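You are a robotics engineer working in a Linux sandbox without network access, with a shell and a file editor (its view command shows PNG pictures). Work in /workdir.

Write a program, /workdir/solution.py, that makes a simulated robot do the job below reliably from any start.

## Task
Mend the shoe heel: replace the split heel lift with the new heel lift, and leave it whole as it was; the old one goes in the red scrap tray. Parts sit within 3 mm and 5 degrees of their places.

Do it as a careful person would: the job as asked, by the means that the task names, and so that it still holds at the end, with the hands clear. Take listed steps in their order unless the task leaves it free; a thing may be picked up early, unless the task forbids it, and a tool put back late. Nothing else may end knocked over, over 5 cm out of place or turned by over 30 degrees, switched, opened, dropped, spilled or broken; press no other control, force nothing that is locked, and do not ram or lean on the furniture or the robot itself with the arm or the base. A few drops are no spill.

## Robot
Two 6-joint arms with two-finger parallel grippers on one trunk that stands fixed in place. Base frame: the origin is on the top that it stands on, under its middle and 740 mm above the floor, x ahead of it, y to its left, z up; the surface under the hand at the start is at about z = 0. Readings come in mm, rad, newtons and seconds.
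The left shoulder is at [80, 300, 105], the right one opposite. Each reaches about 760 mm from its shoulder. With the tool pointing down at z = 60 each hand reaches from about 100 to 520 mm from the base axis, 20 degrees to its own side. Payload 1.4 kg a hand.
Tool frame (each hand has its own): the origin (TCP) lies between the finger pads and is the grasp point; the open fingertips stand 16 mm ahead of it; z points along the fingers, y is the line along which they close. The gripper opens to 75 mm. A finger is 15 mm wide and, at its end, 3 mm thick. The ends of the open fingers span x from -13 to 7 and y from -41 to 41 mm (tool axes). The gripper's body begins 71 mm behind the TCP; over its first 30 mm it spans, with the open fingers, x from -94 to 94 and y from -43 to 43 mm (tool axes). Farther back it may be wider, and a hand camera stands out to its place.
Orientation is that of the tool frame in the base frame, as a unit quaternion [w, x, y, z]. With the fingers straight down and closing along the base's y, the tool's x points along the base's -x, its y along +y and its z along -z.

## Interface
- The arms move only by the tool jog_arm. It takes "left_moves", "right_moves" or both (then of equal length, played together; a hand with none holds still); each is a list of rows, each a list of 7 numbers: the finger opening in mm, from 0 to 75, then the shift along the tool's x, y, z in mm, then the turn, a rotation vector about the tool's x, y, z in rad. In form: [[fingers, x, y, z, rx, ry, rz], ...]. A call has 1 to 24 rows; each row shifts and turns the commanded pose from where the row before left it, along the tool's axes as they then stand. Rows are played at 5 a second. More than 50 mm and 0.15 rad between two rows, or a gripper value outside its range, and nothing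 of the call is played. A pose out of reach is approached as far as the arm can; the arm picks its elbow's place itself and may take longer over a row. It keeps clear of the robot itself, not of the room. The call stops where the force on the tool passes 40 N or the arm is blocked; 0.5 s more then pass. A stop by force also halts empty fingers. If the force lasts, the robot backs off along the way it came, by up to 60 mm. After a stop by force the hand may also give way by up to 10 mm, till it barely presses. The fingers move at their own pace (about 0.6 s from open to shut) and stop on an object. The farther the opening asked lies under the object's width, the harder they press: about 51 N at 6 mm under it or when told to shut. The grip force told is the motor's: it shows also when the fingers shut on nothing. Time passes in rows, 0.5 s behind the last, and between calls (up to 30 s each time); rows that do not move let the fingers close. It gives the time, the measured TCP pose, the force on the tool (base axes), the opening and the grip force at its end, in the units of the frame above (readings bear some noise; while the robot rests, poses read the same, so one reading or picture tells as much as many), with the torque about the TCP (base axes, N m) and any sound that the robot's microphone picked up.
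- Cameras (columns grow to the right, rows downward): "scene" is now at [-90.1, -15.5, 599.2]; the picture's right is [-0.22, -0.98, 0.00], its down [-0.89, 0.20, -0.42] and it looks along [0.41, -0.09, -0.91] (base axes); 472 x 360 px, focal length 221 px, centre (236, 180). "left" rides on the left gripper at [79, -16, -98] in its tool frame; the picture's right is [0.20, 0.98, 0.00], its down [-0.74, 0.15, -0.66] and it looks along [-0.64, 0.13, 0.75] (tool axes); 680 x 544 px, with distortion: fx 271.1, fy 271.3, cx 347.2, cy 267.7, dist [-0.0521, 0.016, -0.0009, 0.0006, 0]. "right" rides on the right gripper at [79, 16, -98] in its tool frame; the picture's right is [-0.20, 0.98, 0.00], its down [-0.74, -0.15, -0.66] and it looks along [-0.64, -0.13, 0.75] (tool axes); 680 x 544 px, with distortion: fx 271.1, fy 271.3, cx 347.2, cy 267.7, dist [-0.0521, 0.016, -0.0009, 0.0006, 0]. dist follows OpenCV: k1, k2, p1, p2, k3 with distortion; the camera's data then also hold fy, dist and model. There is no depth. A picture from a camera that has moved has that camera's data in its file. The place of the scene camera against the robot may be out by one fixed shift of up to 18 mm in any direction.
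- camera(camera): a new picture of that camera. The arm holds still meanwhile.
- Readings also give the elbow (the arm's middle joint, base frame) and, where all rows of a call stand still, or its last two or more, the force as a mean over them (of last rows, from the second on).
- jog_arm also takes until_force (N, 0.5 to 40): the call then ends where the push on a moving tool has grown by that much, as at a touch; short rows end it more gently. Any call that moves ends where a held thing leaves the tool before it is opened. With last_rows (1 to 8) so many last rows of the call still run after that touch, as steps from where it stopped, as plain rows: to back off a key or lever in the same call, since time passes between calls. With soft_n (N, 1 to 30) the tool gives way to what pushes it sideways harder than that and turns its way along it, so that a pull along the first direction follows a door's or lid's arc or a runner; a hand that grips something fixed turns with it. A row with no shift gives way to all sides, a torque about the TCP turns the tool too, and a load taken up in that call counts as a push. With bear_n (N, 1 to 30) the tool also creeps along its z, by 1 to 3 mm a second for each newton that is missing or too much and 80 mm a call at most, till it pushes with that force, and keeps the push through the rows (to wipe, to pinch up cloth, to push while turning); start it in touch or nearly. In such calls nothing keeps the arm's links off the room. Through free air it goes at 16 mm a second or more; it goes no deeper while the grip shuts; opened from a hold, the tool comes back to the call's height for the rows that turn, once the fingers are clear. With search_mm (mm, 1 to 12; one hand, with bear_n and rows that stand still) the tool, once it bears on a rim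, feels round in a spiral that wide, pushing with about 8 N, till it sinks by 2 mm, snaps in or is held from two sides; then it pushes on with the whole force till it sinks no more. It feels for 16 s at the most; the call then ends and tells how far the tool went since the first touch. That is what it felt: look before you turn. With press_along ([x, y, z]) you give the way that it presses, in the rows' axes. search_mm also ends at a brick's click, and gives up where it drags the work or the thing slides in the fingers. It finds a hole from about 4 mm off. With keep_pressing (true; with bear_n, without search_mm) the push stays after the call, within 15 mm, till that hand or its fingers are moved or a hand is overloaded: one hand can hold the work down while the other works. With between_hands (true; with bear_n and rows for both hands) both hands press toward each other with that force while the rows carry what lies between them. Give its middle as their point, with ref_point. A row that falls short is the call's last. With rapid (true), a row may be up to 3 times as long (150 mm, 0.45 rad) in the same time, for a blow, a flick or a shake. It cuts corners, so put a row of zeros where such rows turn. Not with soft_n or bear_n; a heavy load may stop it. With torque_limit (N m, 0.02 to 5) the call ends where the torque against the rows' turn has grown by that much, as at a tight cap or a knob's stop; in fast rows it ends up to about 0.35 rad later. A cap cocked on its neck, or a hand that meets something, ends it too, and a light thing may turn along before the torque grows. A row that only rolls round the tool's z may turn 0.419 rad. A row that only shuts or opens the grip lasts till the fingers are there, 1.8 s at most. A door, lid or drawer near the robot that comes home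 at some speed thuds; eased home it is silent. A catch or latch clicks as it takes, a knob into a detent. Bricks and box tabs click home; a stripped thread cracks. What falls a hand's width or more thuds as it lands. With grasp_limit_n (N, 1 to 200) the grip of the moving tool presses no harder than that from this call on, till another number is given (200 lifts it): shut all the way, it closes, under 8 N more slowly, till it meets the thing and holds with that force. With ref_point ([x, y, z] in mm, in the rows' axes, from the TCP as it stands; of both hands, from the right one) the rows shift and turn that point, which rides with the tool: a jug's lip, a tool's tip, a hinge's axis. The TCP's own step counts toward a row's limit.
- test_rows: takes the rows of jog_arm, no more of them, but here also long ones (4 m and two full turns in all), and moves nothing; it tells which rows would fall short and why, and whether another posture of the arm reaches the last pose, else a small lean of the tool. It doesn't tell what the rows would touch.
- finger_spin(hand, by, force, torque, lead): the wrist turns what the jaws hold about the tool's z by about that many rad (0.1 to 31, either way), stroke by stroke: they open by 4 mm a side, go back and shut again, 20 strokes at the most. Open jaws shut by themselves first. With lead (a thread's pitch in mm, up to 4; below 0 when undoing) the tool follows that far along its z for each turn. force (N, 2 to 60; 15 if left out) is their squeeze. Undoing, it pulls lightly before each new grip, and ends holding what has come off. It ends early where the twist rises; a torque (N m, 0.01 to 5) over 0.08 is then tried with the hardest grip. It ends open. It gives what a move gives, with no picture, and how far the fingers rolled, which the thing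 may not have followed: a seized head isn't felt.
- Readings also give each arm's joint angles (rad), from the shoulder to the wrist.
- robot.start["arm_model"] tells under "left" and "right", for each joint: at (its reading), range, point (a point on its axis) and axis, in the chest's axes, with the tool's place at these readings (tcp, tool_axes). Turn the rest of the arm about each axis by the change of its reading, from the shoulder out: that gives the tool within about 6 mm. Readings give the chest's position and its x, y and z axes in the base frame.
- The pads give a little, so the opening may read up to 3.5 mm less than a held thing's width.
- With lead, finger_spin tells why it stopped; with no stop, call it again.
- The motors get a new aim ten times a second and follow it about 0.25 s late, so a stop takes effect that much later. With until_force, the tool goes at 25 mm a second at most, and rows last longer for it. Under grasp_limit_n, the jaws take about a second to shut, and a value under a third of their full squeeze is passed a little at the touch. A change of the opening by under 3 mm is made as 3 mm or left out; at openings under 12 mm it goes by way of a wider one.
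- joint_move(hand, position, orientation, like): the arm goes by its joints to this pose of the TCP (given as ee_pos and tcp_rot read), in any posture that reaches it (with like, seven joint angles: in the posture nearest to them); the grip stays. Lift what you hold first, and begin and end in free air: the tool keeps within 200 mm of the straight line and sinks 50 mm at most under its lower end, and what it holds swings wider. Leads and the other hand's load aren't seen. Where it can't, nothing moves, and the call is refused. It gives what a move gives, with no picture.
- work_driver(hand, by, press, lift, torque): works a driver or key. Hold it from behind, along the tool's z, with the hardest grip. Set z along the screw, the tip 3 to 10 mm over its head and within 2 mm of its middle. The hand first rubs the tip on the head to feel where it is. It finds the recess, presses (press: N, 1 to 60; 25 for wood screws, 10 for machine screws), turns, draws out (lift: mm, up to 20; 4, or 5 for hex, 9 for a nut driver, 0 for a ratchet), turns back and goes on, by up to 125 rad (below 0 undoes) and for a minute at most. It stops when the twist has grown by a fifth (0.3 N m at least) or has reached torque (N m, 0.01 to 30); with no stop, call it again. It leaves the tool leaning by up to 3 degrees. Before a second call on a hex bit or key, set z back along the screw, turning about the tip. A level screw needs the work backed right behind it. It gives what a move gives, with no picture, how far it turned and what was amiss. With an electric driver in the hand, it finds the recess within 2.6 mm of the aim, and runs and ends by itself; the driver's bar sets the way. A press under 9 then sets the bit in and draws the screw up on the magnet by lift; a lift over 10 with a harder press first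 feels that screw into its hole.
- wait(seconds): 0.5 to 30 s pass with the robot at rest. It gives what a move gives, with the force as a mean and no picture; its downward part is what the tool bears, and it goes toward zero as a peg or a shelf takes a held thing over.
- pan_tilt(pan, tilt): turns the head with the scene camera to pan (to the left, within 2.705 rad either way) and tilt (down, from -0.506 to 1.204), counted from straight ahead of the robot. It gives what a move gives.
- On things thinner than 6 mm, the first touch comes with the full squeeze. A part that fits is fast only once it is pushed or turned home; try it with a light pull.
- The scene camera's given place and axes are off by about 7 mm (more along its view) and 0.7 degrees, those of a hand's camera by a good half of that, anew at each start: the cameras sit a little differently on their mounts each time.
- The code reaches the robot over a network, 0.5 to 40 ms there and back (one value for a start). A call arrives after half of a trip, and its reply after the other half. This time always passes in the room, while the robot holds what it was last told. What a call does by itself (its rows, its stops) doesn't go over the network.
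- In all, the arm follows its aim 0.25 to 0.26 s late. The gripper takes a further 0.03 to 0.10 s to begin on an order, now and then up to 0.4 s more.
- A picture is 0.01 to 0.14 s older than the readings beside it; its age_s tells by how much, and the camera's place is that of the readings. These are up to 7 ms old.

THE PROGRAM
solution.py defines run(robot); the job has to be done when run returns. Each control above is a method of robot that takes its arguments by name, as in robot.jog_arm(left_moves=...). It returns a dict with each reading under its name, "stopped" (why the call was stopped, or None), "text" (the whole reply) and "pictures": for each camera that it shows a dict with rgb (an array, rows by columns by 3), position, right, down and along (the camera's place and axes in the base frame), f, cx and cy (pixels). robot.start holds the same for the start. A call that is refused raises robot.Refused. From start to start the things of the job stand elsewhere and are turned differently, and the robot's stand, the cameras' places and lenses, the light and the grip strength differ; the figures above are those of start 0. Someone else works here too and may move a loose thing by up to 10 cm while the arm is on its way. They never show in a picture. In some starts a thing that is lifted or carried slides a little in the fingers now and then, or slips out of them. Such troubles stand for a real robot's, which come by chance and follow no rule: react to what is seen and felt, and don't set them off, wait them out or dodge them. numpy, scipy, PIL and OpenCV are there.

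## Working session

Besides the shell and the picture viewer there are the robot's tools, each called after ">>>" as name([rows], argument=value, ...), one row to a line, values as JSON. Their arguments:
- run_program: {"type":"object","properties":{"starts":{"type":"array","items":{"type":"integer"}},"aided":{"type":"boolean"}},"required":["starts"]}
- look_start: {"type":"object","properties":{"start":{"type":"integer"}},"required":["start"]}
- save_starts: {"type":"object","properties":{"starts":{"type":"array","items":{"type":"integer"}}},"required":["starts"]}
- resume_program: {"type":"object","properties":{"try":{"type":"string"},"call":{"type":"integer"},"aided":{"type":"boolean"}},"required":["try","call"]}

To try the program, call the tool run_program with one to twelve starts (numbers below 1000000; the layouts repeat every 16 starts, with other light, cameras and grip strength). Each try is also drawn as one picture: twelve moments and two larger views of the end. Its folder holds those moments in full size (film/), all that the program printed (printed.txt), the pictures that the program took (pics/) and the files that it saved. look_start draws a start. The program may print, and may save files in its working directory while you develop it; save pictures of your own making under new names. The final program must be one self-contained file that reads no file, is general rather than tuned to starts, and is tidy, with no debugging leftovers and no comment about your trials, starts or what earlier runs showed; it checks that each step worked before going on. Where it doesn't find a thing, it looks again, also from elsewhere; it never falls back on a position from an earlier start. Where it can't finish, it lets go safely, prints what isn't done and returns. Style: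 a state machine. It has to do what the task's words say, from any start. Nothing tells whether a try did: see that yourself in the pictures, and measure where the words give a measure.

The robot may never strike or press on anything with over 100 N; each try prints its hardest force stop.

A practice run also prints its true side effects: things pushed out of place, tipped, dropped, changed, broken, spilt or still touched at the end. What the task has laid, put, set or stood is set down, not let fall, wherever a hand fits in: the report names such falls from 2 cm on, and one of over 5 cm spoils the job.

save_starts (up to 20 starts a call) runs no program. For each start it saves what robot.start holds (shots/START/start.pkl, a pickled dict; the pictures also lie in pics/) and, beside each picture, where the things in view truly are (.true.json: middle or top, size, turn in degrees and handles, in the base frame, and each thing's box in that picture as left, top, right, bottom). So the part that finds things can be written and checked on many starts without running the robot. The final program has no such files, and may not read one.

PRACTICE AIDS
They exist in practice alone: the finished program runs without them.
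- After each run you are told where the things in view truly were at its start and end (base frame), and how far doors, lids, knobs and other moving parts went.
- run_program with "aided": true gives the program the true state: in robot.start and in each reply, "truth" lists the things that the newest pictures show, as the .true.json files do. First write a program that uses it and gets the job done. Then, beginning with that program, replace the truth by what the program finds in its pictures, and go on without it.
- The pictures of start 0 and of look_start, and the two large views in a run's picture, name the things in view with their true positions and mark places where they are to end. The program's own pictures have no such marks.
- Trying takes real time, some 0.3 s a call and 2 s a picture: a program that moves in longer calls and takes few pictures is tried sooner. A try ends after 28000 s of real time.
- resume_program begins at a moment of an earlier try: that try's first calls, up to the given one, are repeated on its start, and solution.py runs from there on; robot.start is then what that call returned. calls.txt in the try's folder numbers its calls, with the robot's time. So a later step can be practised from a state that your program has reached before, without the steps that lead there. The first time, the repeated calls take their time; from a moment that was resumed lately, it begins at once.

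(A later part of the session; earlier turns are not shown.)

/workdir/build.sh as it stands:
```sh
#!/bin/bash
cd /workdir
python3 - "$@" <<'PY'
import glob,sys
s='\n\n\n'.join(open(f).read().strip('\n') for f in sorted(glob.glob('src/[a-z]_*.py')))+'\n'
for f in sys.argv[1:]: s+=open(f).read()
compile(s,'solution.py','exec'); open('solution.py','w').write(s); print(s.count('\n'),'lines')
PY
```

```bash
cd /workdir && ./build.sh && sed -n 1,560p solution.py
```

```text
1772 lines
"""Mend a shoe heel: swap its split lift for the new one and put the rest of the heel back.

The rubber tip and the sound lift are drawn off the pins and parked, the split lift goes in the red tray,
and the new lift, the sound lift and the tip go back on; the tip is pressed until it clicks.
Things are found by fitting their outlines to pictures. Lengths are in millimetres, angles in radians.
"""
from collections import Counter, namedtuple
from contextlib import suppress
from itertools import cycle, product

import cv2
import numpy as np
from scipy.ndimage import minimum_filter1d, uniform_filter1d
from scipy.optimize import least_squares
from scipy.spatial.transform import Rotation

DEG = np.pi / 180
X, Y, Z = np.eye(3)


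# ---------------------------------------------------------------- frames

def unit(v):
    return v / np.maximum(np.linalg.norm(v, axis=-1, keepdims=True), 1e-9)


def frame(shift=(0, 0, 0), turn=(0, 0, 0)):
    """A 4 x 4 pose from a shift and a rotation vector."""
    pose = np.eye(4)
    pose[:3, :3] = cv2.Rodrigues(np.array(turn, float))[0]
    pose[:3, 3] = shift
    return pose


def frame_of_axes(origin, x, y, z):
    u, _, vt = np.linalg.svd(np.array([x, y, z], float).T)
    pose = frame(origin)
    pose[:3, :3] = u @ vt
    return pose


def inverse(pose):
    return np.linalg.inv(pose)


def carry(pose, points):
    return np.asarray(points, float) @ pose[:3, :3].T + pose[:3, 3]


def turn_of(matrix):
    return Rotation.from_matrix(matrix[:3, :3]).as_rotvec()


def gap(a, b):
    """Shift and turn that lead from pose a to pose b, in the axes of a."""
    step = inverse(a) @ b
    return np.r_[step[:3, 3], turn_of(step)]


def size(step, shift, turn):
    """How long a step is, counted in the given shift or turn."""
    return max(np.linalg.norm(step[:3]) / shift, np.linalg.norm(step[3:]) / turn)


def wrapped(angle):
    return (angle + np.pi) % (2 * np.pi) - np.pi


def raised(pose, height):
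    return frame(Z * height) @ pose


def heading(pose):
    return np.arctan2(pose[1, 0], pose[0, 0])


def tilt(pose):
    return np.arccos(np.clip(pose[2, 2], -1, 1))


def level(pose, height):
    """The same place and heading, lying flat at the given height."""
    return frame([*pose[:2, 3], height], Z * heading(pose))


def pointing_down(place, way, pitch=0.0):
    """A tool pose with the fingers down, leaning forward by pitch; its camera is at the back."""
    return frame(place, Z * way) @ frame(turn=Y * (np.pi - pitch))


def spread(shift, turn):
    """Standard deviations of a pose: millimetres and degrees in, millimetres and radians out."""
    return np.r_[np.broadcast_to(shift, 3), np.broadcast_to(turn, 3) * DEG]


# ---------------------------------------------------------------- shapes (millimetres)
# A part's origin is on its underside between its holes; x runs to its straight front, z up.
# The stand's origin is on the heel seat between the pins, with the same axes.
# A tint is brightness, red over green and green over blue, as logarithms against the table's wood;
# a part has a lowest and a highest one. Its clarity is the least score with which its outline shows.
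# An edge point is a row: place, tangent, expected colour step outward (zero: any), rounding radius.

Block = namedtuple('Block', 'pose low high rounding')
Part = namedtuple('Part', 'name length width height holes clarity tint')
TIP = Part('rubber heel tip', 56.2, 54.0, 11.5, False, 0.85, ((-2.4, -0.36, -0.48), (-0.45, -0.05, -0.14)))
SOUND = Part('sound heel lift', 57.5, 56.0, 12.0, True, 0.78, ((-1.0, 0.08, -0.12), (0.15, 0.45, 0.36)))
SPLIT = Part('split heel lift', 58.0, 58.0, 12.0, True, 0.85, ((-0.9, -0.34, -0.42), (0.35, -0.08, -0.14)))
NEW = Part('new heel lift', 58.0, 58.0, 12.0, True, 0.81, ((-0.1, -0.3, -0.17), (0.75, 0.1, 0.2)))
SEAT = Part('heel seat', 59.2, 60.2, 5.3, False, 0.0, ((-2.6, -0.5, -0.6), (0.2, 0.7, 0.4)))
WORN, MENDED = [SPLIT, SOUND, TIP], [NEW, SOUND, TIP]

FRONT = 27.1
PIN_X, PIN_RADIUS, PIN_TOP, HOLE_RADIUS = 12.0, 2.0, 31.0, 2.6
SEAT_Z, ON_PINS = 102.0, 27.5
PLATE_BACK, PLATE_FRONT, PLATE_HALF, PLATE_HEIGHT, PLATE_ROUNDING = -41.2, 98.9, 60.0, 10.2, 3.8
BOLTS, BOLT_RADIUS, BOLT_HEIGHT = [(x, y) for x in (-28.3, 85.8) for y in (-47.1, 47.1)], 4.7, 13.3
TRAY_HALF, TRAY_WALL, TRAY_HEIGHT, TRAY_FLOOR = (70.0, 65.0), 8.0, 30.0, 4.0

# Where the cameras are meant to sit on the tools, and the outline that each sees of its two
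# fingers: from the outer base over the tip to the inner base, y counted outward from the pad.
MOUNTS = {'left': frame([78.6, -16.4, -98.1], [-0.5994, -0.4875, 1.304]),
          'right': frame([78.6, 16.4, -98.1], [-0.5146, -0.6329, 1.6899])}
FINGERS = np.array([[[6.5, 24.5, -51.6], [6.4, 7.5, -10.7], [6.6, 2.4, 16.9],
                     [6.3, -0.2, 16.0], [-7.8, -0.2, 15.3], [-34.0, 0.4, -23.8]],
                    [[9.2, 20.0, -48.0], [9.0, 5.9, -13.5], [8.2, 1.9, 14.4],
                     [6.6, 0.0, 15.5], [-5.1, 0.2, 15.6], [-36.3, 0.2, -25.2]]])
FINGER_LENGTH, FINGER_HALF, PAD_GIVE = 16.0, 6.5, 0.9
# Cuts through a finger, which flares into a long fin: z, least x, greatest x, thickness.
FINGER_SECTIONS = [(16, -7, 7, 2.5), (-11, -26, 9, 7.5), (-32, -42, 9, 17), (-45, -62, 10, 22),
                   (-54, -88, 12, 25), (-71, -88, 12, 25)]
WIDE = 75.0
# How far above a part's underside the fingertips grip it: on the table, and on the heel.
LOOSE_GRIP_ROOM, STACK_GRIP_ROOM = 1.8, {TIP: 3.0, SOUND: 3.0, SPLIT: 4.5}

ANY = np.zeros(3)
DARK_INSIDE = unit(np.ones(3))
GREY_ON_WOOD = unit(np.array([1.0, 0.45, 0.0]))


def height_of(stack):
    return sum(part.height for part in stack)


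def centre_of(part):
    return np.array([FRONT - part.length / 2, 0, part.height / 2])


def heel_shape(part):
    """Points and outward normals round a heel lift."""
    half = part.width / 2
    centre = FRONT - part.length + half
    across, along = np.linspace(-0.92, 0.92, 14) * half, np.linspace(centre + 2, FRONT - 2, 7)
    angle = np.linspace(92, 268, 24) * DEG
    rays = np.c_[np.cos(angle), np.sin(angle)]
    flat = np.vstack([np.c_[np.full(14, FRONT), across], np.c_[along[::-1], np.full(7, half)],
                      rays * half + [centre, 0], np.c_[along, np.full(7, -half)]])
    return flat, np.vstack([np.tile([1, 0], (14, 1)), np.tile([0, 1], (7, 1)), rays, np.tile([0, -1], (7, 1))])


def ring_shape(x, y, radius):
    angle = np.arange(8) * 45 * DEG
    rays = np.c_[np.cos(angle), np.sin(angle)]
    return rays * radius + [x, y], rays


def box_shape(back, front, half, count=16, corner=7):
    along = np.linspace(back + corner, front - corner, count)
    across, one = np.linspace(corner - half, half - corner, count), np.ones(count)
    flat = np.vstack([np.c_[front * one, across], np.c_[along, half * one],
                      np.c_[back * one, across], np.c_[along, -half * one]])
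    return flat, np.repeat([[1, 0], [0, 1], [-1, 0], [0, -1]], count, axis=0)


def facing(shape, eye):
    flat, normals = shape
    return (unit(eye[:2] - flat) * normals).sum(axis=1)


def edge_rows(shape, height, step=ANY, radius=0.0):
    """Edge points along a level outline."""
    flat, normals = shape
    one = np.ones(len(flat))
    return np.c_[flat, height * one, -normals[:, 1], normals[:, 0], 0 * one, np.outer(one, step), radius * one]


def solid_of(shape, bottom, top, pose=np.eye(4)):
    """The planes (normal, distance) round an upright prism."""
    flat, normals = shape
    planes = np.vstack([np.c_[normals, np.zeros(len(flat)), (flat * normals).sum(axis=1)],
                        [0, 0, 1, top], [0, 0, -1, -bottom]])
    normals = planes[:, :3] @ pose[:3, :3].T
    return np.c_[normals, planes[:, 3] + normals @ pose[:3, 3]]


def part_model(part, holes=True, squash=np.eye(3)):
    """A loose part: its upper rim, its holes and the near side of its lower rim."""
    shape = heel_shape(part)

    def model(eye):
        edges = [edge_rows(shape, part.height), edge_rows(shape, 0.0)[facing(shape, eye) > 0.3]]
        if part.holes and holes:
            edges += [edge_rows(ring_shape(x, 0, HOLE_RADIUS), part.height, DARK_INSIDE) for x in (-PIN_X, PIN_X)]
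        edges = np.vstack(edges)
        edges[:, 0:3] = edges[:, 0:3] @ squash
        return edges, []
    return model


def stand_model(stack):
    """The stand's plate and bolts, the heel seat, the parts stacked on it and the pins."""
    round_ = PLATE_ROUNDING
    plate = box_shape(PLATE_BACK + round_, PLATE_FRONT - round_, PLATE_HALF - round_)
    seat = heel_shape(SEAT)

    def model(eye):
        near, side = facing(plate, eye) > 0, facing(seat, eye)
        edges = [edge_rows(plate, round_ - SEAT_Z, GREY_ON_WOOD, round_)[near],
                 edge_rows(plate, PLATE_HEIGHT - round_ - SEAT_Z, GREY_ON_WOOD, round_)[~near],
                 edge_rows(seat, -SEAT.height, 0.5 * DARK_INSIDE)[side > 0.1]]
        edges += [edge_rows(ring_shape(x, y, BOLT_RADIUS), BOLT_HEIGHT - SEAT_Z, -DARK_INSIDE) for x, y in BOLTS]
        hiding = [solid_of(box_shape(-36.0, 250.0, 37.0, 2), -75.0, -SEAT.height - 0.5),
                  solid_of(seat, -SEAT.height, 0.0)]
        for k, part in enumerate(stack):
            shape, bottom = heel_shape(part), height_of(stack[:k])
            edges.append(edge_rows(shape, bottom)[facing(shape, eye) > 0.2])
            hiding.append(solid_of(shape, bottom, bottom + part.height))
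        if stack:
            edges.append(edge_rows(heel_shape(stack[-1]), height_of(stack)))
        else:
            edges.append(edge_rows(seat, 0.0, 0.5 * DARK_INSIDE)[side < -0.05])
        edges += [[x, 0, z, 0, 0, way, *ANY, PIN_RADIUS] for z in np.arange(height_of(stack) + 2, PIN_TOP - 6, 2.5)
                  for x in (-PIN_X, PIN_X) for way in (-1, 1)]
        return np.vstack(edges), hiding
    return model


def finger_outlines(hand, opening):
    """Each finger's side of the tool and its outline."""
    sides = (-1, 1) if hand == 'left' else (1, -1)
    return [(side, (outline + Y * opening / 2) * [1, side, 1]) for side, outline in zip(sides, FINGERS)]


def finger_model(hand, opening):
    edges = [[*(a + share * (b - a)), *(unit(b - a) * side), *DARK_INSIDE, 0]
             for side, outline in finger_outlines(hand, opening)
             for a, b, count in zip(outline, outline[1:], (12, 8, 2, 3, 14))
             for share in (np.arange(count) + 0.7) / (count + 0.4)]
    return lambda eye: (np.array(edges), [])


def corners_of(low, high):
    return np.array([[x, y, z] for x in (low[0], high[0]) for y in (low[1], high[1]) for z in (low[2], high[2])], float)


def outline_of(part):
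    """Points round the lower and the upper rim of a part."""
    flat = heel_shape(part)[0]
    return np.vstack([np.c_[flat, np.full(len(flat), height)] for height in (0.0, part.height)])


def gripper_points(hand, opening):
    """Points on the fingers, the gripper's body and its camera."""
    sections = [[[x, y + opening / 2, z] for x in np.linspace(front, back, 5) for y in (0, thickness)]
                for z, front, back, thickness in FINGER_SECTIONS]
    finger = np.vstack([*sections, *((np.array(a) + b) / 2 for a, b in zip(sections, sections[1:]))])
    body = [[x, y, z] for x in np.linspace(-94, 8, 5) for y in (-43, -15, 15, 43) for z in (-71, -101, -140)]
    camera = MOUNTS[hand][:3, 3] + corners_of((-16, -16, -26), (16, 16, 6))
    return np.vstack([finger, finger * [1, -1, 1], body, camera, camera[::2] - 35 * X])


def shoe_blocks(stand):
    """The plate, less the room that fingertips can do without, and the shoe from heel to toe."""
    return [Block(stand, (PLATE_BACK + 5, 5 - PLATE_HALF, -SEAT_Z), (PLATE_FRONT - 5, PLATE_HALF - 5, 5 - SEAT_Z), 0.0),
            Block(stand, (-2, 0, 15 - SEAT_Z), (45, 0, 0), 36.0),
            Block(stand, (45, -32, -62), (85, 32, 15), 6.0),
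            Block(stand, (125, 0, -45), (180, 0, 36), 50.0)]


def heel_blocks(stand, stack):
    """The pins and the stack."""
    return [Block(stand, (-PIN_X, 0, 0), (PIN_X, 0, PIN_TOP - 3), 4.0),
            Block(stand, (-20, -19, 0), (FRONT - 8, 19, height_of(stack)), 10.0)]


def tray_blocks(tray):
    """The tray's four walls."""
    x, y = np.array(TRAY_HALF) - TRAY_WALL / 2
    ends = [((-x, -y), (x, -y)), ((-x, y), (x, y)), ((-x, -y), (-x, y)), ((x, -y), (x, y))]
    return [Block(tray, (*a, 0), (*b, TRAY_HEIGHT - 5), 0.0) for a, b in ends]


def clearance(points, blocks):
    """The least distance of points from blocks that are rounded in plan."""
    distances = [np.inf]
    for block in blocks:
        local = carry(inverse(block.pose), points).reshape(-1, 3)
        x, y, z = np.maximum(block.low - local, local - block.high).T
        distances.append(corner_distance(corner_distance(x, y) - block.rounding, z).min())
    return min(distances)


def corner_distance(a, b):
    return np.hypot(np.maximum(a, 0), np.maximum(b, 0)) + np.minimum(np.maximum(a, b), 0)


def finger_room(in_hand):
    """How far above the underside of a held part the fingers end."""
    return carry(inverse(in_hand), [[x, 0, FINGER_LENGTH] for x in (-FINGER_HALF, FINGER_HALF)])[:, 2].min()


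def grip_on(part, turn, pitch, room=LOOSE_GRIP_ROOM):
    """The tool's pose on a part: across its sides near the pins, or from its front to its back."""
    x = 6.0 if abs(np.cos(turn)) > 0.5 else centre_of(part)[0]
    tips = [x, 0, room + FINGER_HALF * abs(np.sin(pitch))]
    return pointing_down(tips, turn, pitch) @ frame(-Z * FINGER_LENGTH)


def turning_grip():
    """A grip on the tip that leans back, so that tilting the hand forward stands the tip on its round edge."""
    return frame(12 * X) @ grip_on(TIP, 0.0, -25 * DEG)


def touch_on(place, way, pitch):
    """The tool's pose with the lowest corner of its shut fingers on a place."""
    return pointing_down(place, way, pitch) @ frame([-FINGER_HALF * np.sign(pitch), 0, -FINGER_LENGTH])


# ---------------------------------------------------------------- fitting outlines to pictures

# A fit's score is the mean clarity of its edges; marks is that of the edges with a known colour step alone.
Fit = namedtuple('Fit', 'pose score count marks')
WOOD = np.array([4.7, 0.35, 0.42])
TABLE_SAMPLES = np.array([[x, y, 0.0] for x in range(-60, 600, 12) for y in range(-600, 700, 12)])


class Shot:
    """A picture with its lens, the camera's pose as read, and its colour gradients."""

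    def __init__(self, picture, pose=None, shade=0.0):
        self.shade = shade
        self.rgb = cv2.GaussianBlur(np.asarray(picture['rgb'], np.float32), (0, 0), 0.7)
        self.height, self.width = self.rgb.shape[:2]
        self.focal = np.array([picture['f'], picture.get('fy', picture['f'])], float)
        self.centre = np.array([picture['cx'], picture['cy']], float)
        self.dist = np.array(picture.get('dist', np.zeros(5)), float)
        given = frame_of_axes(*(picture[key] for key in ('position', 'right', 'down', 'along')))
        self.pose = given if pose is None else pose
        light = cv2.GaussianBlur(self.rgb.mean(axis=2), (0, 0), 5)[..., None] + 25
        self.slopes = [cv2.Sobel(self.rgb, -1, *order) / (8 * light) for order in ((1, 0), (0, 1))]
        self.covered = np.zeros((self.height, self.width), np.uint8)
        tints = np.log(self.rgb + 6) @ np.array([[1 / 3, 1, 0], [1 / 3, -1, 1], [1 / 3, 0, -1]], np.float32)
        pixels = self.project(carry(inverse(self.pose), TABLE_SAMPLES))
        table = sample(tints, pixels)
        table = table[self.is_open(pixels) & (np.abs(table - WOOD) < [1.0, 0.22, 0.25]).all(axis=1)]
        self.tints = tints - np.float32(np.median(table, axis=0) if len(table) > 20 else WOOD)

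    def project(self, points):
        """Pixels of points given in the camera's frame."""
        flat = np.clip(points[..., :2] / np.maximum(points[..., 2:], 1.0), -3, 3)
        k1, k2, p1, p2, k3 = self.dist
        x, y = flat[..., 0], flat[..., 1]
        r = x * x + y * y
        gain = 1 + r * (k1 + r * (k2 + r * k3))
        bent = np.stack([x * gain + 2 * p1 * x * y + p2 * (r + 2 * x * x),
                         y * gain + 2 * p2 * x * y + p1 * (r + 2 * y * y)], axis=-1)
        return np.where(points[..., 2:] > 1.0, bent * self.focal + self.centre, -1000.0)

    def is_open(self, pixels, border=3):
        """Which pixels lie in the picture and are not covered."""
        size = np.array([self.width, self.height])
        inside = ((pixels >= border) & (pixels < size - border)).all(axis=-1)
        at = np.clip(np.round(pixels), 0, size - 1).astype(int)
        return inside & (self.covered[at[..., 1], at[..., 0]] == 0)

    def cover(self, points):
        """Leave out of account what lies within the outline of points given in the camera's frame."""
        hull = cv2.convexHull(np.round(self.project(points)).astype(np.int32))
        cv2.fillConvexPoly(self.covered, hull, 1)
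        cv2.polylines(self.covered, [hull], True, 1, 7)

    def top_tint(self, part, pose):
        """The tint of the upper face of a part at a pose in the camera's frame."""
        flat = np.vstack([heel_shape(part)[0] * share for share in (0.2, 0.6, 0.8)])
        pixels = self.project(carry(pose, np.c_[flat, np.full(len(flat), part.height)]))
        return np.median(sample(self.tints, pixels), axis=0)

    def edge_strength(self, pixels, normals, steps):
        """How clearly an edge with the given normal and colour step shows at rows of pixels."""
        du, dv = (sample(slope, pixels) for slope in self.slopes)
        nu, nv = normals[:, None, :1], normals[:, None, 1:]
        across, along = du * nu + dv * nv, dv * nu - du * nv
        signed = np.einsum('nkc,nc->nk', across, steps)
        strength = np.where(steps.any(axis=1)[:, None], signed, np.linalg.norm(across, axis=2))
        return np.maximum(strength - 0.5 * np.linalg.norm(along, axis=2), 0)


def sample(image, pixels):
    where = np.asarray(pixels, np.float32)
    rows = where.reshape(len(where), -1, 2)
    values = cv2.remap(image, rows, None, cv2.INTER_LINEAR, borderMode=cv2.BORDER_REPLICATE)
    return values.reshape(where.shape[:-1] + image.shape[2:])


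def clarity(strength):
    return strength ** 2 / (strength ** 2 + 0.03 ** 2)


def behind(eye, points, solid):
    """Which points a convex solid, given by its planes, hides from the eye."""
    start = solid[:, :3] @ eye - solid[:, 3] + 0.4
    rate = (points - eye) @ solid[:, :3].T
    crossing = -start / np.where(np.abs(rate) < 1e-9, 1e-9, rate)
    enters = np.where(rate < 0, crossing, 0).max(axis=1)
    leaves = np.where(rate >= 0, crossing, 1).min(axis=1)
    return enters < np.minimum(leaves, 1)


class Outline:
    """The edges of a model that a picture can show when the model is near a given pose."""

    def __init__(self, shot, model, pose):
        self.shot = shot
        eye = inverse(pose)[:3, 3]
        edges, solids = model(eye)
        outward = unit(np.cross(edges[:, 0:3] - eye, edges[:, 3:6]))
        edges[:, 0:3] += outward * edges[:, 9:10]
        self.keep = shot.is_open(shot.project(carry(pose, edges[:, 0:3])))
        for solid in solids:
            self.keep &= ~behind(eye, edges[:, 0:3], solid)
        edges = edges[self.keep]
        self.points, self.tangents, self.steps = edges[:, 0:3], edges[:, 3:6], edges[:, 6:9]

    def place(self, pose):
        """Pixels and outward normals of the edge points."""
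        pixels = self.shot.project(carry(pose, self.points))
        ahead = unit(self.shot.project(carry(pose, self.points + 0.1 * self.tangents)) - pixels)
        return pixels, np.c_[-ahead[:, 1], ahead[:, 0]]

    def motion(self, pose, pixels):
        """How the pixels move with a small shift and turn of the model."""
        moves = [np.broadcast_to(axis, self.points.shape) for axis in (X, Y, Z)]
        moves += [np.cross(axis, self.points) for axis in (X, Y, Z)]
        moved = self.shot.project(carry(pose, self.points + 1e-4 * np.array(moves)))
        return (moved - pixels).transpose(1, 2, 0) / 1e-4

    def clarities(self, pose):
        pixels, normals = self.place(pose)
        near = pixels[:, None] + np.array([-0.5, 0, 0.5])[:, None] * normals[:, None]
        return clarity(self.shot.edge_strength(near, normals, self.steps).max(axis=1))

    def offsets(self, pixels, normals, reach):
        """Distance along each normal to the best edge in reach, and how clear that edge is."""
        away = np.arange(-reach - 0.5, reach + 0.6, 0.5)
        line = pixels[:, None] + away[:, None] * normals[:, None]
        strength = self.shot.edge_strength(line, normals, self.steps)
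        left, middle, right = strength[:, :-2], strength[:, 1:-1], strength[:, 2:]
        peaks = np.where((middle > left) & (middle >= right), middle, 0)
        best = (np.sqrt(peaks) * np.exp(-(away[1:-1] / reach) ** 2)).argmax(axis=1)
        pick = np.arange(len(best)), best
        curve = np.minimum(left[pick] - 2 * middle[pick] + right[pick], -1e-9)
        fine = np.clip(0.25 * (left[pick] - right[pick]) / curve, -0.25, 0.25)
        return away[1:-1][best] + fine, clarity(peaks[pick])

    def likely_starts(self, guess, sigma, reach, count):
        """Poses that put the outline on the best matching shifts in the picture."""
        pixels, normals = self.place(guess)
        line = np.arange(-reach, reach + 1, 1.5)
        shifts = np.stack(np.meshgrid(line, line), axis=-1).reshape(-1, 2)
        strength = self.shot.edge_strength(pixels[:, None] + shifts, normals, self.steps)
        votes = cv2.GaussianBlur(clarity(strength).mean(axis=0).reshape(len(line), -1), (0, 0), 0.8)
        peaks = np.where(votes == cv2.dilate(votes, np.ones((3, 3))), votes, 0).ravel()
        motion = self.motion(guess, pixels).reshape(-1, 6)
        solver = np.linalg.solve(motion.T @ motion + np.diag(sigma ** -2.0), motion.T)
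        steps = [solver @ np.tile(shifts[i], len(pixels)) for i in np.argsort(-peaks)[:count]]
        return [guess @ frame(step[:3], step[3:]) for step in steps]

    def refine(self, pose, guess, sigma, reaches):
        """Pull the outline onto the picture's edges."""
        prior = np.diag(sigma ** -2.0)
        for reach in reaches:
            pixels, normals = self.place(pose)
            offset, clear = self.offsets(pixels, normals, reach)
            motion = np.einsum('nd,ndk->nk', normals, self.motion(pose, pixels))
            step, scale = np.zeros(6), 0.3 * reach
            for _ in range(3):
                weight = clear / (scale ** 2 + (offset - motion @ step) ** 2) / 3
                firmness = motion.T @ (motion * weight[:, None]) + prior
                step = np.linalg.solve(firmness, motion.T @ (weight * offset) - prior @ gap(guess, pose))
            pose = pose @ frame(step[:3], step[3:])
        return pose


def fit_model(shot, model, guess, sigma, reach, tries=8):
    """The model's pose in the camera's frame near a guess, or None if too little of it is in view."""
    outline = Outline(shot, model, guess)
    if len(outline.points) < 20:
        return None
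    starts = [guess] + outline.likely_starts(guess, sigma, reach, 3)
    outline = Outline(shot, model, starts[1])
    if len(outline.points) < 20:
        return None

    def merit(pose):
        return outline.clarities(pose).sum() - 0.7 * np.sum((gap(guess, pose) / sigma) ** 2)

    pose = max((outline.refine(start, guess, sigma, (7, 5, 3, 2)) for start in starts), key=merit)
    dice = np.random.default_rng(0)
    for _ in range(tries):
        step = dice.normal(size=6) * np.minimum(sigma, spread(2.5, 3.0))
        other = outline.refine(pose @ frame(step[:3], step[3:]), guess, sigma, (7, 5, 3, 2))
        pose = max(pose, other, key=merit)
    outline = Outline(shot, model, pose)
    if len(outline.points) < 20:
        return None
    pose = outline.refine(pose, guess, sigma, (2, 1.5, 1.5))
    clear, marked = outline.clarities(pose), outline.steps.any(axis=1)
    return Fit(pose, clear.mean(), len(clear), clear[marked].mean() if marked.any() else 1.0)


def best_of(fits):
    return max(filter(None, fits), key=lambda fit: fit.score, default=None)


def scores(fit, least):
    return fit is not None and fit.score >= least


# ---------------------------------------------------------------- finding things in pictures

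# The turns of a part that lies flat, and of one that stands on its straight front or on a side.
LYING = [frame(turn=Z * way * DEG) for way in range(0, 360, 15)]
STANDING = [[frame(turn=Z * way * DEG) @ frame(turn=Y * 90 * DEG) @ frame(turn=Z * spin * DEG)
             for way in range(0, 360, 12)] for spin in (0, 90, 270)]
GLOW = [[0, 0, 0], [0, 0.14, 0.14]]  # how light from the table widens the range of an upright face's tint


class TopView:
    """What a picture shows of a level plane, on a square grid: columns along x, rows along y."""

    def __init__(self, shot, centre, half, cell):
        line = np.arange(-half, half + cell / 2, cell)
        self.cell, self.shade, self.ray = cell, shot.shade, unit(centre - shot.pose[:3, 3])
        self.places = np.stack(np.meshgrid(line, line, [0.0]), axis=-1)[:, :, 0] + centre
        pixels = shot.project(carry(inverse(shot.pose), self.places))
        self.open = shot.is_open(pixels)
        self.tints = cv2.GaussianBlur(sample(shot.tints, pixels), (0, 0), 0.7)
        along_x, along_y = (cv2.Sobel(self.tints, -1, *order) / 8 for order in ((1, 0), (0, 1)))
        xx, yy, xy = ((a * b).sum(axis=2) for a, b in ((along_x, along_x), (along_y, along_y), (along_x, along_y)))
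        self.contrast = np.sqrt(xx + yy)
        self.grain = [np.float32(self.open) * value / (xx + yy + 0.04 ** 2) for value in (xx - yy, 2 * xy)]

    def votes(self, part, turn):
        """How well the edges round each place match the outline of a part's top that is turned so."""
        rim, reach, total = edge_rows(heel_shape(part), 0.0), int(60 / self.cell), 0
        points, tangents = (carry(turn, rows) for rows in (rim[:, 0:3], rim[:, 3:6]))
        points, tangents = (rows - np.outer(rows[:, 2], self.ray / self.ray[2]) for rows in (points, tangents))
        cells = np.clip(np.round(points / self.cell).astype(int) + reach, 0, 2 * reach)
        doubled = 2 * np.arctan2(-tangents[:, 0], tangents[:, 1])
        for grain, weights in zip(self.grain, (np.cos(doubled), np.sin(doubled))):
            stencil = np.zeros((2 * reach + 1, 2 * reach + 1), np.float32)
```

```bash
cd /workdir && sed -n 560,1000p solution.py
```

```text
            stencil = np.zeros((2 * reach + 1, 2 * reach + 1), np.float32)
            np.add.at(stencil, (cells[:, 1], cells[:, 0]), weights / len(rim))
            total = total + cv2.filter2D(grain, -1, stencil, borderType=cv2.BORDER_CONSTANT)
        return total

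    def likely_parts(self, part, count=4, turns=LYING, patch=30):
        """Poses at which the plane shows something with the outline of a part's top and a patch of its tint."""
        votes = np.array([self.votes(part, turn) for turn in turns])
        inner = cv2.blur(self.tints, (int(patch / self.cell),) * 2)
        merit = votes.max(axis=0) * self.open / (1 + tint_error(inner, part, self.shade) ** 6)
        window = np.ones((int(30 / self.cell),) * 2)
        rows, columns = np.nonzero((merit == cv2.dilate(merit, window)) & (merit > 0.15))
        order, choice = np.argsort(-merit[rows, columns])[:count], votes.argmax(axis=0)
        return [frame(self.places[at]) @ turns[choice[at]] @ frame(-Z * part.height)
                for at in zip(rows[order], columns[order])]

    def tray(self):
        """The pose at which the tray covers the most red and the least else, or None."""
        evidence = np.float32(self.open * np.where(self.tints[..., 1] > 0.45, 1, -1))
        reach, turns, votes = int(100 / self.cell), np.arange(12) * 15 * DEG, []
        for turn in turns:
            corners = cv2.boxPoints(((reach, reach), 2 * np.array(TRAY_HALF) / self.cell, turn / DEG))
            stencil = np.zeros((2 * reach + 1, 2 * reach + 1), np.float32)
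            cv2.fillConvexPoly(stencil, np.int32(corners.round()), 1)
            stencil = cv2.GaussianBlur(stencil / stencil.sum(), (0, 0), 4 / self.cell)
            votes.append(cv2.filter2D(evidence, -1, stencil, borderType=cv2.BORDER_CONSTANT))
        way, row, column = np.unravel_index(np.argmax(votes), np.shape(votes))
        return frame(self.places[row, column] * [1, 1, 0], Z * turns[way]) if np.max(votes) > 0.4 else None

    def leaflet(self):
        """The block that the leaflet fills, leaning back from the near edge of the largest white patch."""
        white = (self.tints[..., 0] > -0.15) & (self.tints[..., 1] < -0.1) & (self.tints[..., 2] < -0.12)
        count, labels, stats, _ = cv2.connectedComponentsWithStats(np.uint8(white & self.open))
        areas = stats[1:, cv2.CC_STAT_AREA] * self.cell ** 2
        if count < 2 or areas.max() < 150 ** 2:
            return None
        patch = np.float32(self.places[labels == 1 + areas.argmax()][:, :2])
        corners = cv2.approxPolyDP(cv2.convexHull(patch), 12, True)[:, 0]
        sides = np.roll(corners, -1, axis=0) - corners
        near = np.argmax(-sides[:, 1])
        foot = frame([*(corners[near] + sides[near] / 2), 0], Z * np.arctan2(sides[near, 0], -sides[near, 1]))
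        half = max(np.linalg.norm(sides[near]) / 2, 215)
        return Block(foot @ frame(turn=Y * 20 * DEG), (0, -half, 0), (150, half, 300), 5.0)

    def loafers(self):
        """The block that the blue loafers fill, or None."""
        blue = self.places[self.open & (self.tints[..., 1] < -0.55) & (self.tints[..., 2] < -0.62)]
        if len(blue) * self.cell ** 2 < 70 ** 2:
            return None
        low, high = np.percentile(blue[:, :2], [2, 98], axis=0)
        return Block(np.eye(4), (*low, 0), (*high, 95), 25.0)

    def room(self, unseen_is_bare=False):
        """How far each place is from anything that is not bare table."""
        wood = (np.abs(self.tints) < [0.7, 0.15, 0.17]).all(axis=2)
        marks = np.uint8(self.contrast > 0.05)
        _, labels, stats, _ = cv2.connectedComponentsWithStats(marks)
        marked = (labels > 0) & (stats[labels, cv2.CC_STAT_AREA] * self.cell ** 2 > 80)
        bare = np.pad(np.uint8(np.where(self.open, wood & ~marked, unseen_is_bare)), 1)
        return cv2.distanceTransform(bare, cv2.DIST_L2, 5)[1:-1, 1:-1] * self.cell


def tint_error(tints, part, shade):
    """Under 1 where a tint can be that of the part, darkened by no more than the shade."""
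    low, high = np.array(part.tint) - [shade * X, 0 * X]
    return (np.abs(2 * tints - low - high) / (high - low)).max(axis=-1)


def bare_room(shot, place):
    """How far, up to 30 mm, a place on the table is from anything else that a picture shows."""
    return TopView(shot, place * (X + Y), 30, 2.0).room(unseen_is_bare=True)[15, 15] if shot else 0.0


def sightings(shot, part, fits):
    """Scores and poses of the fits that show a part's holes and tint, the best first."""
    found = [(fit.score, shot.pose @ fit.pose) for fit in fits
             if fit and fit.marks > 0.68 and tint_error(shot.top_tint(part, fit.pose), part, shot.shade) < 1]
    return sorted(found, key=lambda pair: -pair[0])


def sight_parts(shot, part, centre, half, coarse=False):
    """Where a picture shows a part lying with its underside near a place."""
    view, model = TopView(shot, centre + Z * part.height, half, 3.0 if coarse else 2.0), part_model(part, not coarse)
    sigma, reach = (spread([6, 6, 4], [3, 3, 10]), 4) if coarse else (spread(8, 10), 8)
    return sightings(shot, part, (fit_model(shot, model, inverse(shot.pose) @ guess, sigma, reach)
                                  for guess in view.likely_parts(part)))


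def sight_standing(shot, part, centre):
    """Where a picture clearly shows a part on its edge near a place: scores, and frames with x across its faces."""
    part, guesses = part._replace(tint=np.add(part.tint, GLOW)), []
    for x, y in product((-90, 0, 90), repeat=2):
        view = TopView(shot, np.array([centre[0] + x, centre[1] + y, part.width / 2]), 85, 3.0)
        for turns in STANDING:
            turns = [turn for turn in turns if turn[:3, 2] @ view.ray < -0.15]
            guesses += view.likely_parts(part, 2, turns, 12) if turns else []
    model = part_model(part, holes=False)
    fits = (fit_model(shot, model, inverse(shot.pose) @ guess, spread(10, 10), 8) for guess in guesses)
    return [(score, frame(carry(pose, centre_of(part)), Z * np.arctan2(pose[1, 2], pose[0, 2])))
            for score, pose in sightings(shot, part, (fit for fit in fits if fit and fit.count > 45))
            if score > 0.84 and abs(pose[2, 2]) < 0.15 and -12 < carry(pose, outline_of(part))[:, 2].min() < 16]


def find_standing(views, part):
    """Frames of a part on its edge on which at least two pictures of places agree."""
    sighted = [sight_standing(shot, part, place) for place, shot in views if shot]

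    def support(pose):
        return sum(max((score for score, other in found if np.linalg.norm((pose - other)[:3, 3]) < 20
                        and abs(pose[:3, 0] @ other[:3, 0]) > 0.97), default=0) for found in sighted)

    return [pose for found in sighted for _, pose in found if support(pose) > 1.8]


def shows_holes(shot, part, pose):
    """Whether the upper face of a part has a dark spot at the place of each pin."""
    line = np.arange(-4, 4.1, 0.5)
    patch = np.stack(np.meshgrid(line, line, [part.height]), axis=-1)[:, :, 0]
    spots = [shot.project(carry(inverse(shot.pose) @ pose, patch + x * X)) for x in (-PIN_X, PIN_X)]
    return all(np.median(light) - light.min() > 0.35 for light in (sample(shot.tints, at)[..., 0] for at in spots))


def sight_stand(shot, stack, centre, half, coarse=False):
    """The best fit of the stand, begun wherever the top of its stack seems to be."""
    top, height = stack[-1] if stack else SEAT, height_of(stack)
    view = TopView(shot, [*centre[:2], SEAT_Z + height], half, 3.0 if coarse else 2.0)
    sigma, reach, tries = (spread([6, 6, 10], [1, 1, 8]), 6, 3) if coarse else (spread(7, 4), 24, 24)
    return best_of(fit_model(shot, stand_model(stack), inverse(shot.pose) @ raised(guess, top.height - height),
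                             sigma, reach, tries) for guess in view.likely_parts(top, 5 if coarse else 2))


def sight_tray(shots, centre, half):
    """The tray's pose from the first picture that shows it round a place, or None."""
    trays = (TopView(shot, [*centre[:2], 20.0], half, max(half / 150, 3.0)).tray() for shot in shots)
    return next((tray for tray in trays if tray is not None), None)


# ---------------------------------------------------------------- the arms

# For each joint: a run that gets it moving against its friction, and a step too small to be worth making.
RUN_UP = np.array([0.012, 0.016, 0.016, 0.02, 0.025, 0.03])
DEAD_STEP = np.array([0.001, 0.001, 0.001, 0.002, 0.002, 0.004])


class Trouble(Exception):
    """A step did not work out."""


class NoWay(Trouble):
    """A move cannot be made, and nothing has moved."""


class Chain:
    """The six joints of one arm."""

    def __init__(self, start, side):
        model = start['arm_model'][side]
        chest = frame_of_axes(start['chest position'], *start['chest axes'])
        self.used = [k for k, axis in enumerate(model['axis']) if np.any(axis)]
        self.home = np.array(model['at'])[self.used]
        self.stops = np.array(model['range'])[self.used].T
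        self.offset = np.zeros(6)  # how far the joints truly are from what their motors read
        self.points = carry(chest, model['point'])[self.used]
        self.axes = unit(np.array(model['axis'])[self.used]) @ chest[:3, :3].T
        self.tool = chest @ frame_of_axes(model['tcp'], *model['tool_axes'])
        self.foot = self.points[0] * [1, 1, 0]

    def forward(self, joints):
        """The tool's pose, and how it shifts and turns with each joint."""
        pose, axes, points = np.eye(4), [], []
        for axis, point, angle in zip(self.axes, self.points, joints - self.home):
            axes.append(pose[:3, :3] @ axis)
            points.append(carry(pose, point))
            link = frame(turn=axis * angle)
            link[:3, 3] = point - link[:3, :3] @ point
            pose = pose @ link
        pose = pose @ self.tool
        return pose, np.vstack([np.cross(axes, pose[:3, 3] - np.array(points)).T, np.array(axes).T])

    def pose(self, joints):
        return self.forward(joints)[0]

    def bearing(self, place):
        return np.arctan2(place[1] - self.foot[1], place[0] - self.foot[0])

    def seed(self, goal):
        """The usual posture, swung toward a goal and rolled to its heading."""
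        joints = self.home.copy()
        joints[0] += (self.bearing(goal[:3, 3]) - self.bearing(self.tool[:3, 3])) * self.axes[0, 2]
        pose, rates = self.forward(joints)
        joints[5] += wrapped(heading(goal) - heading(pose)) * np.sign(rates[5, 5])
        return joints

    def limits(self, margin):
        return self.stops + self.offset + [[margin], [-margin]]

    def miss(self, joints, goal, lever):
        """How far a posture leaves the tool from a goal, a turn counted by a lever, and the rates of that."""
        pose, rates = self.forward(joints)
        weight = np.repeat([1.0, lever], 3)
        return weight * np.r_[pose[:3, 3] - goal[:3, 3], turn_of(pose @ inverse(goal))], rates * weight[:, None]

    def solve(self, goal, joints=None, margin=0.04):
        """Joint angles for a pose that keep a margin from their limits, or None."""
        joints = self.seed(goal) if joints is None else joints
        for _ in range(25):
            error, rates = self.miss(joints, goal, 200.0)
            if np.abs(error).max() < 0.01:
                return joints if (joints == np.clip(joints, *self.limits(margin))).all() else None
            step = np.linalg.solve(rates.T @ rates + 25 * np.eye(6), rates.T @ error)
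            joints = joints - step * min(1, 0.4 / np.abs(step).max())
        return None

    def nearest(self, goal, joints=None, margin=0.04):
        """Joint angles for a pose; where the limits forbid it, for its place and as much of its turn as they allow."""
        exact = self.solve(goal, joints, margin)
        if exact is not None:
            return exact
        start = np.clip(self.seed(goal) if joints is None else joints, *self.limits(margin + 0.01))
        return least_squares(lambda angles: self.miss(angles, goal, 20.0)[0], start,
                             lambda angles: self.miss(angles, goal, 20.0)[1], self.limits(margin + 0.005)).x


class Arm:
    """One arm, with what is known of how far friction lets its joints trail."""

    def __init__(self, robot, side):
        self.robot, self.side = robot, side
        self.chain = Chain(robot.start, side)
        self.lag = np.outer([-1, 1], [0.006, 0.02, 0.017, 0.02, 0.016, 0.014])
        self.fingers = WIDE
        self.aim = None
        self.sounds = ''
        self.reply = robot.start

    def reading(self, name):
        return np.array(self.reply[f'{self.side}_{name}'], float)

    @property
    def motors(self):
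        return self.reading('joint angles')[self.chain.used]

    @property
    def joints(self):
        return self.motors + self.chain.offset

    @property
    def tool(self):
        return self.chain.pose(self.joints)

    def push(self):
        """How hard the tool presses on things; what the joints' friction adds is a few newtons."""
        return np.linalg.norm(self.reading('mean force' if f'{self.side}_mean force' in self.reply else 'ft_force'))

    def trim(self, seen, height):
        """Correct the joints' offsets by a thing that is seen at a pose but lies level at a known height."""
        tool, rates = self.chain.forward(self.joints)
        rise = rates[2] + np.cross(rates[3:].T, seen[:3, 3] - tool[:3, 3])[:, 2]
        doubt = np.array([1.5, 0.4 * DEG, 0.4 * DEG])
        rates = np.vstack([rise, rates[3:5]]) / doubt[:, None]
        error = np.r_[height - seen[2, 3], np.cross(seen[:3, 2], Z)[:2]] / doubt
        firmness = np.diag((np.array([1, 0.7, 1, 2, 2, 1]) * DEG) ** -2)
        self.chain.offset = self.chain.offset + np.linalg.solve(rates.T @ rates + firmness, rates.T @ error)

    def relax(self):
        """Aim the motors at where they are, which ends any push and makes the commanded pose known."""
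        aim = self.chain.pose(self.motors + self.lag.mean(axis=0))
        x, y, z, w = Rotation.from_matrix(aim[:3, :3]).as_quat().tolist()
        self.reply = self.robot.joint_move(hand=self.side, position=aim[:3, 3].tolist(), orientation=[w, x, y, z],
                                           like=self.reading('joint angles').tolist())
        self.aim = aim

    def send(self, steps, **options):
        rows = [[float(self.fingers), *map(float, step)] for step in steps]
        self.reply = self.robot.jog_arm(**{f'{self.side}_moves': rows}, **options)
        self.sounds += str(self.reply.get('heard') or '')

    def jog(self, steps):
        self.send(steps)
        if self.reply['stopped'] or 'out of reach' in self.reply['text']:
            self.aim = None
            raise Trouble(f"the {self.side} hand stopped: {self.reply['stopped'] or 'out of reach'}")

    def command(self, postures, stride):
        """Lead the motors' aim through postures and let the joints come to rest."""
        if self.aim is None:
            self.relax()
        steps, start = [], self.chain.solve(self.aim, self.motors, -1)
        for posture in postures:
            ends = [self.chain.pose(start + share * (posture - start)) for share in np.linspace(0, 1, 9)]
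            longest = max(size(gap(a, b), stride, 0.14) for a, b in zip(ends, ends[1:]))
            for share in np.linspace(0, 1, int(8.2 * longest) + 2)[1:]:
                pose = self.chain.pose(start + share * (posture - start))
                steps.append(gap(self.aim, pose))
                self.aim = pose
            start = posture
        steps += [np.zeros(6)] * 2
        for first in range(0, len(steps), 24):
            self.jog(steps[first:first + 24])

    def follow(self, postures, stride=40.0, free=True):
        """Go through postures, aiming each joint ahead by as much as it trails. A move in free air tells how much."""
        aims, last, was = [], self.joints, np.zeros(6)
        for posture in postures:
            run = posture - last
            way = np.sign(run) * (np.abs(run) > DEAD_STEP)
            lead = self.lag.mean(axis=0) + way * (self.lag[1] - self.lag[0]) / 2 - self.chain.offset
            if (way != was).any() and np.abs(run).max() > 0.05:
                aims.append(last + run * 0.025 / np.abs(run).max() + lead)
            aims.append(posture + lead)
            last, was = posture, way
        self.command(np.clip(aims, *(self.chain.stops + [[0.005], [-0.005]])), stride)
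        if not free:
            return
        if size(gap(self.tool, self.chain.pose(last)), 6, 3 * DEG) > 1:
            self.aim = None
            if self.push() > 10:
                raise Trouble(f'the {self.side} hand met something')
        for row, moved in zip(self.lag, (run < -0.5 * RUN_UP, run > 0.5 * RUN_UP)):
            row[moved] += 0.5 * np.clip(last - self.joints, -0.015, 0.015)[moved]
        self.lag = np.clip(self.lag, [[-0.045], [-0.01]], [[0.01], [0.045]])

    def posture(self, goal, joints=None):
        joints = self.chain.nearest(goal, self.joints if joints is None else joints, 0.0)
        if size(gap(self.chain.pose(joints), goal), 3, 8 * DEG) > 1:
            raise NoWay(f'the {self.side} hand cannot reach')
        return joints

    def line(self, start, goal, stride):
        """Postures along the straight way from a posture to a pose."""
        origin, postures = self.chain.pose(start), [start]
        step = gap(origin, goal)
        for share in np.linspace(0, 1, int(size(step, stride, 0.12)) + 2)[1:]:
            postures.append(self.posture(origin @ frame(share * step[:3], share * step[3:]), postures[-1]))
        return postures[1:]

    def glide(self, goal, stride=15.0, free=True):
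        self.follow(self.line(self.joints, goal, stride), stride + 20, free)

    def approach(self, goal):
        """Come down on a pose with a run-up in every joint: friction spoils smaller steps."""
        end = self.posture(goal)
        run = self.posture(raised(goal, 12)) - end
        self.follow([end + np.where(run > -DEAD_STEP, 1, -1) * np.maximum(np.abs(run), RUN_UP), end])

    def ease(self):
        """End a push where the hand stands."""
        self.follow([self.joints], free=False)

    def grip(self, opening):
        self.fingers = opening
        self.jog(np.zeros((3, 6)))


# ---------------------------------------------------------------- the hands

LOW_THINGS = 30.0  # height of what may lie anywhere on the table
SAFE_GAP = 22.0  # room that a travelling hand keeps
HAND_SHADE = 1.0  # how much the hand's shadow may darken a tint


class World:
    """What is known of the things on the table."""

    def __init__(self):
        self.stack = list(WORN)
        self.lying = {}  # loose parts and their poses
        self.lost = {}  # parts that are not where they should be, and where they were last
        self.upturned = None  # the tip, while its holes face up
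        self.tray = None
        self.scrapped = False
        self.fixed = [Block(np.eye(4), (0, 0, 0), (0, 0, 700), 45.0)]

    def doubt(self, part):
        """Count a lying part as lost until it is seen again; gives its last pose."""
        self.lost[part] = self.lying[part][:3, 3]
        return self.lying.pop(part)

    def on_shoe(self, part):
        return part in self.lying and self.lying[part][2, 3] > SEAT_Z / 2

    def covers(self, upper, lower):
        if upper not in self.lying or lower not in self.lying:
            return False
        shift = carry(self.lying[upper], centre_of(upper)) - carry(self.lying[lower], centre_of(lower))
        return np.linalg.norm(shift[:2]) < 52 and shift[2] > 3

    def is_vacant(self, pose):
        """Whether a part could lie at a pose: nothing else is known to be there."""
        return (clearance(pose[:3, 3], self.fixed) > 0
                and all(size(gap(other, pose), 7, 20 * DEG) > 1 for other in self.lying.values()))

    def accept_scrap(self):
        """Count the split lift as scrapped if it lies flat in the tray; tells whether it does."""
        pose = self.lying.get(SPLIT)
        if pose is not None and tilt(pose) < 12 * DEG:
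            self.scrapped = np.abs(carry(inverse(self.tray) @ pose, centre_of(SPLIT)))[:2].max() < 42
        if self.scrapped:
            del self.lying[SPLIT]
        return self.scrapped


class Hand(Arm):
    """An arm with its camera and the part that it holds."""

    def __init__(self, robot, side, world):
        super().__init__(robot, side)
        self.world = world
        self.outward = 1 if side == 'left' else -1
        self.mount = MOUNTS[side]
        self.stand = self.at_heel = None
        self.held = self.in_hand = None
        self.resting = False
        world.fixed.append(Block(frame(self.chain.foot), (0, 0, 0), (0, 0, 160), 55.0))

    # ---- seeing

    def calibrate(self, picture):
        """Find how the camera sits from where it sees the open fingers."""
        fit = fit_model(Shot(picture), finger_model(self.side, WIDE), inverse(MOUNTS[self.side]), spread(4, 0.4), 20)
        if scores(fit, 0.7):
            self.mount = inverse(fit.pose)
        return scores(fit, 0.7)

    def look(self, measure=True):
        """A picture without the gripper; the pose of a held part is measured anew and the part left out too."""
        picture = self.robot.camera(camera=self.side)['pictures'][self.side]
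        shot, back = Shot(picture, self.tool @ self.mount, HAND_SHADE), inverse(self.mount)
        opening = self.reading('opening')
        shot.cover(carry(back, corners_of((-45, -60, -110), (25, 60, -62))))
        if self.held:
            if measure:
                self.see_held(shot)
            shot.cover(carry(back @ self.in_hand, outline_of(self.held)))
        for side, outline in finger_outlines(self.side, opening):
            root = corners_of((-36, opening / 2, -66), (10, opening / 2 + 25, -66)) * [1, side, 1]
            shot.cover(carry(back, np.vstack([outline, root])))
        return shot

    def see_held(self, shot):
        """Measure how the part sits in the fingers; rubber is as much narrower as they squash it."""
```

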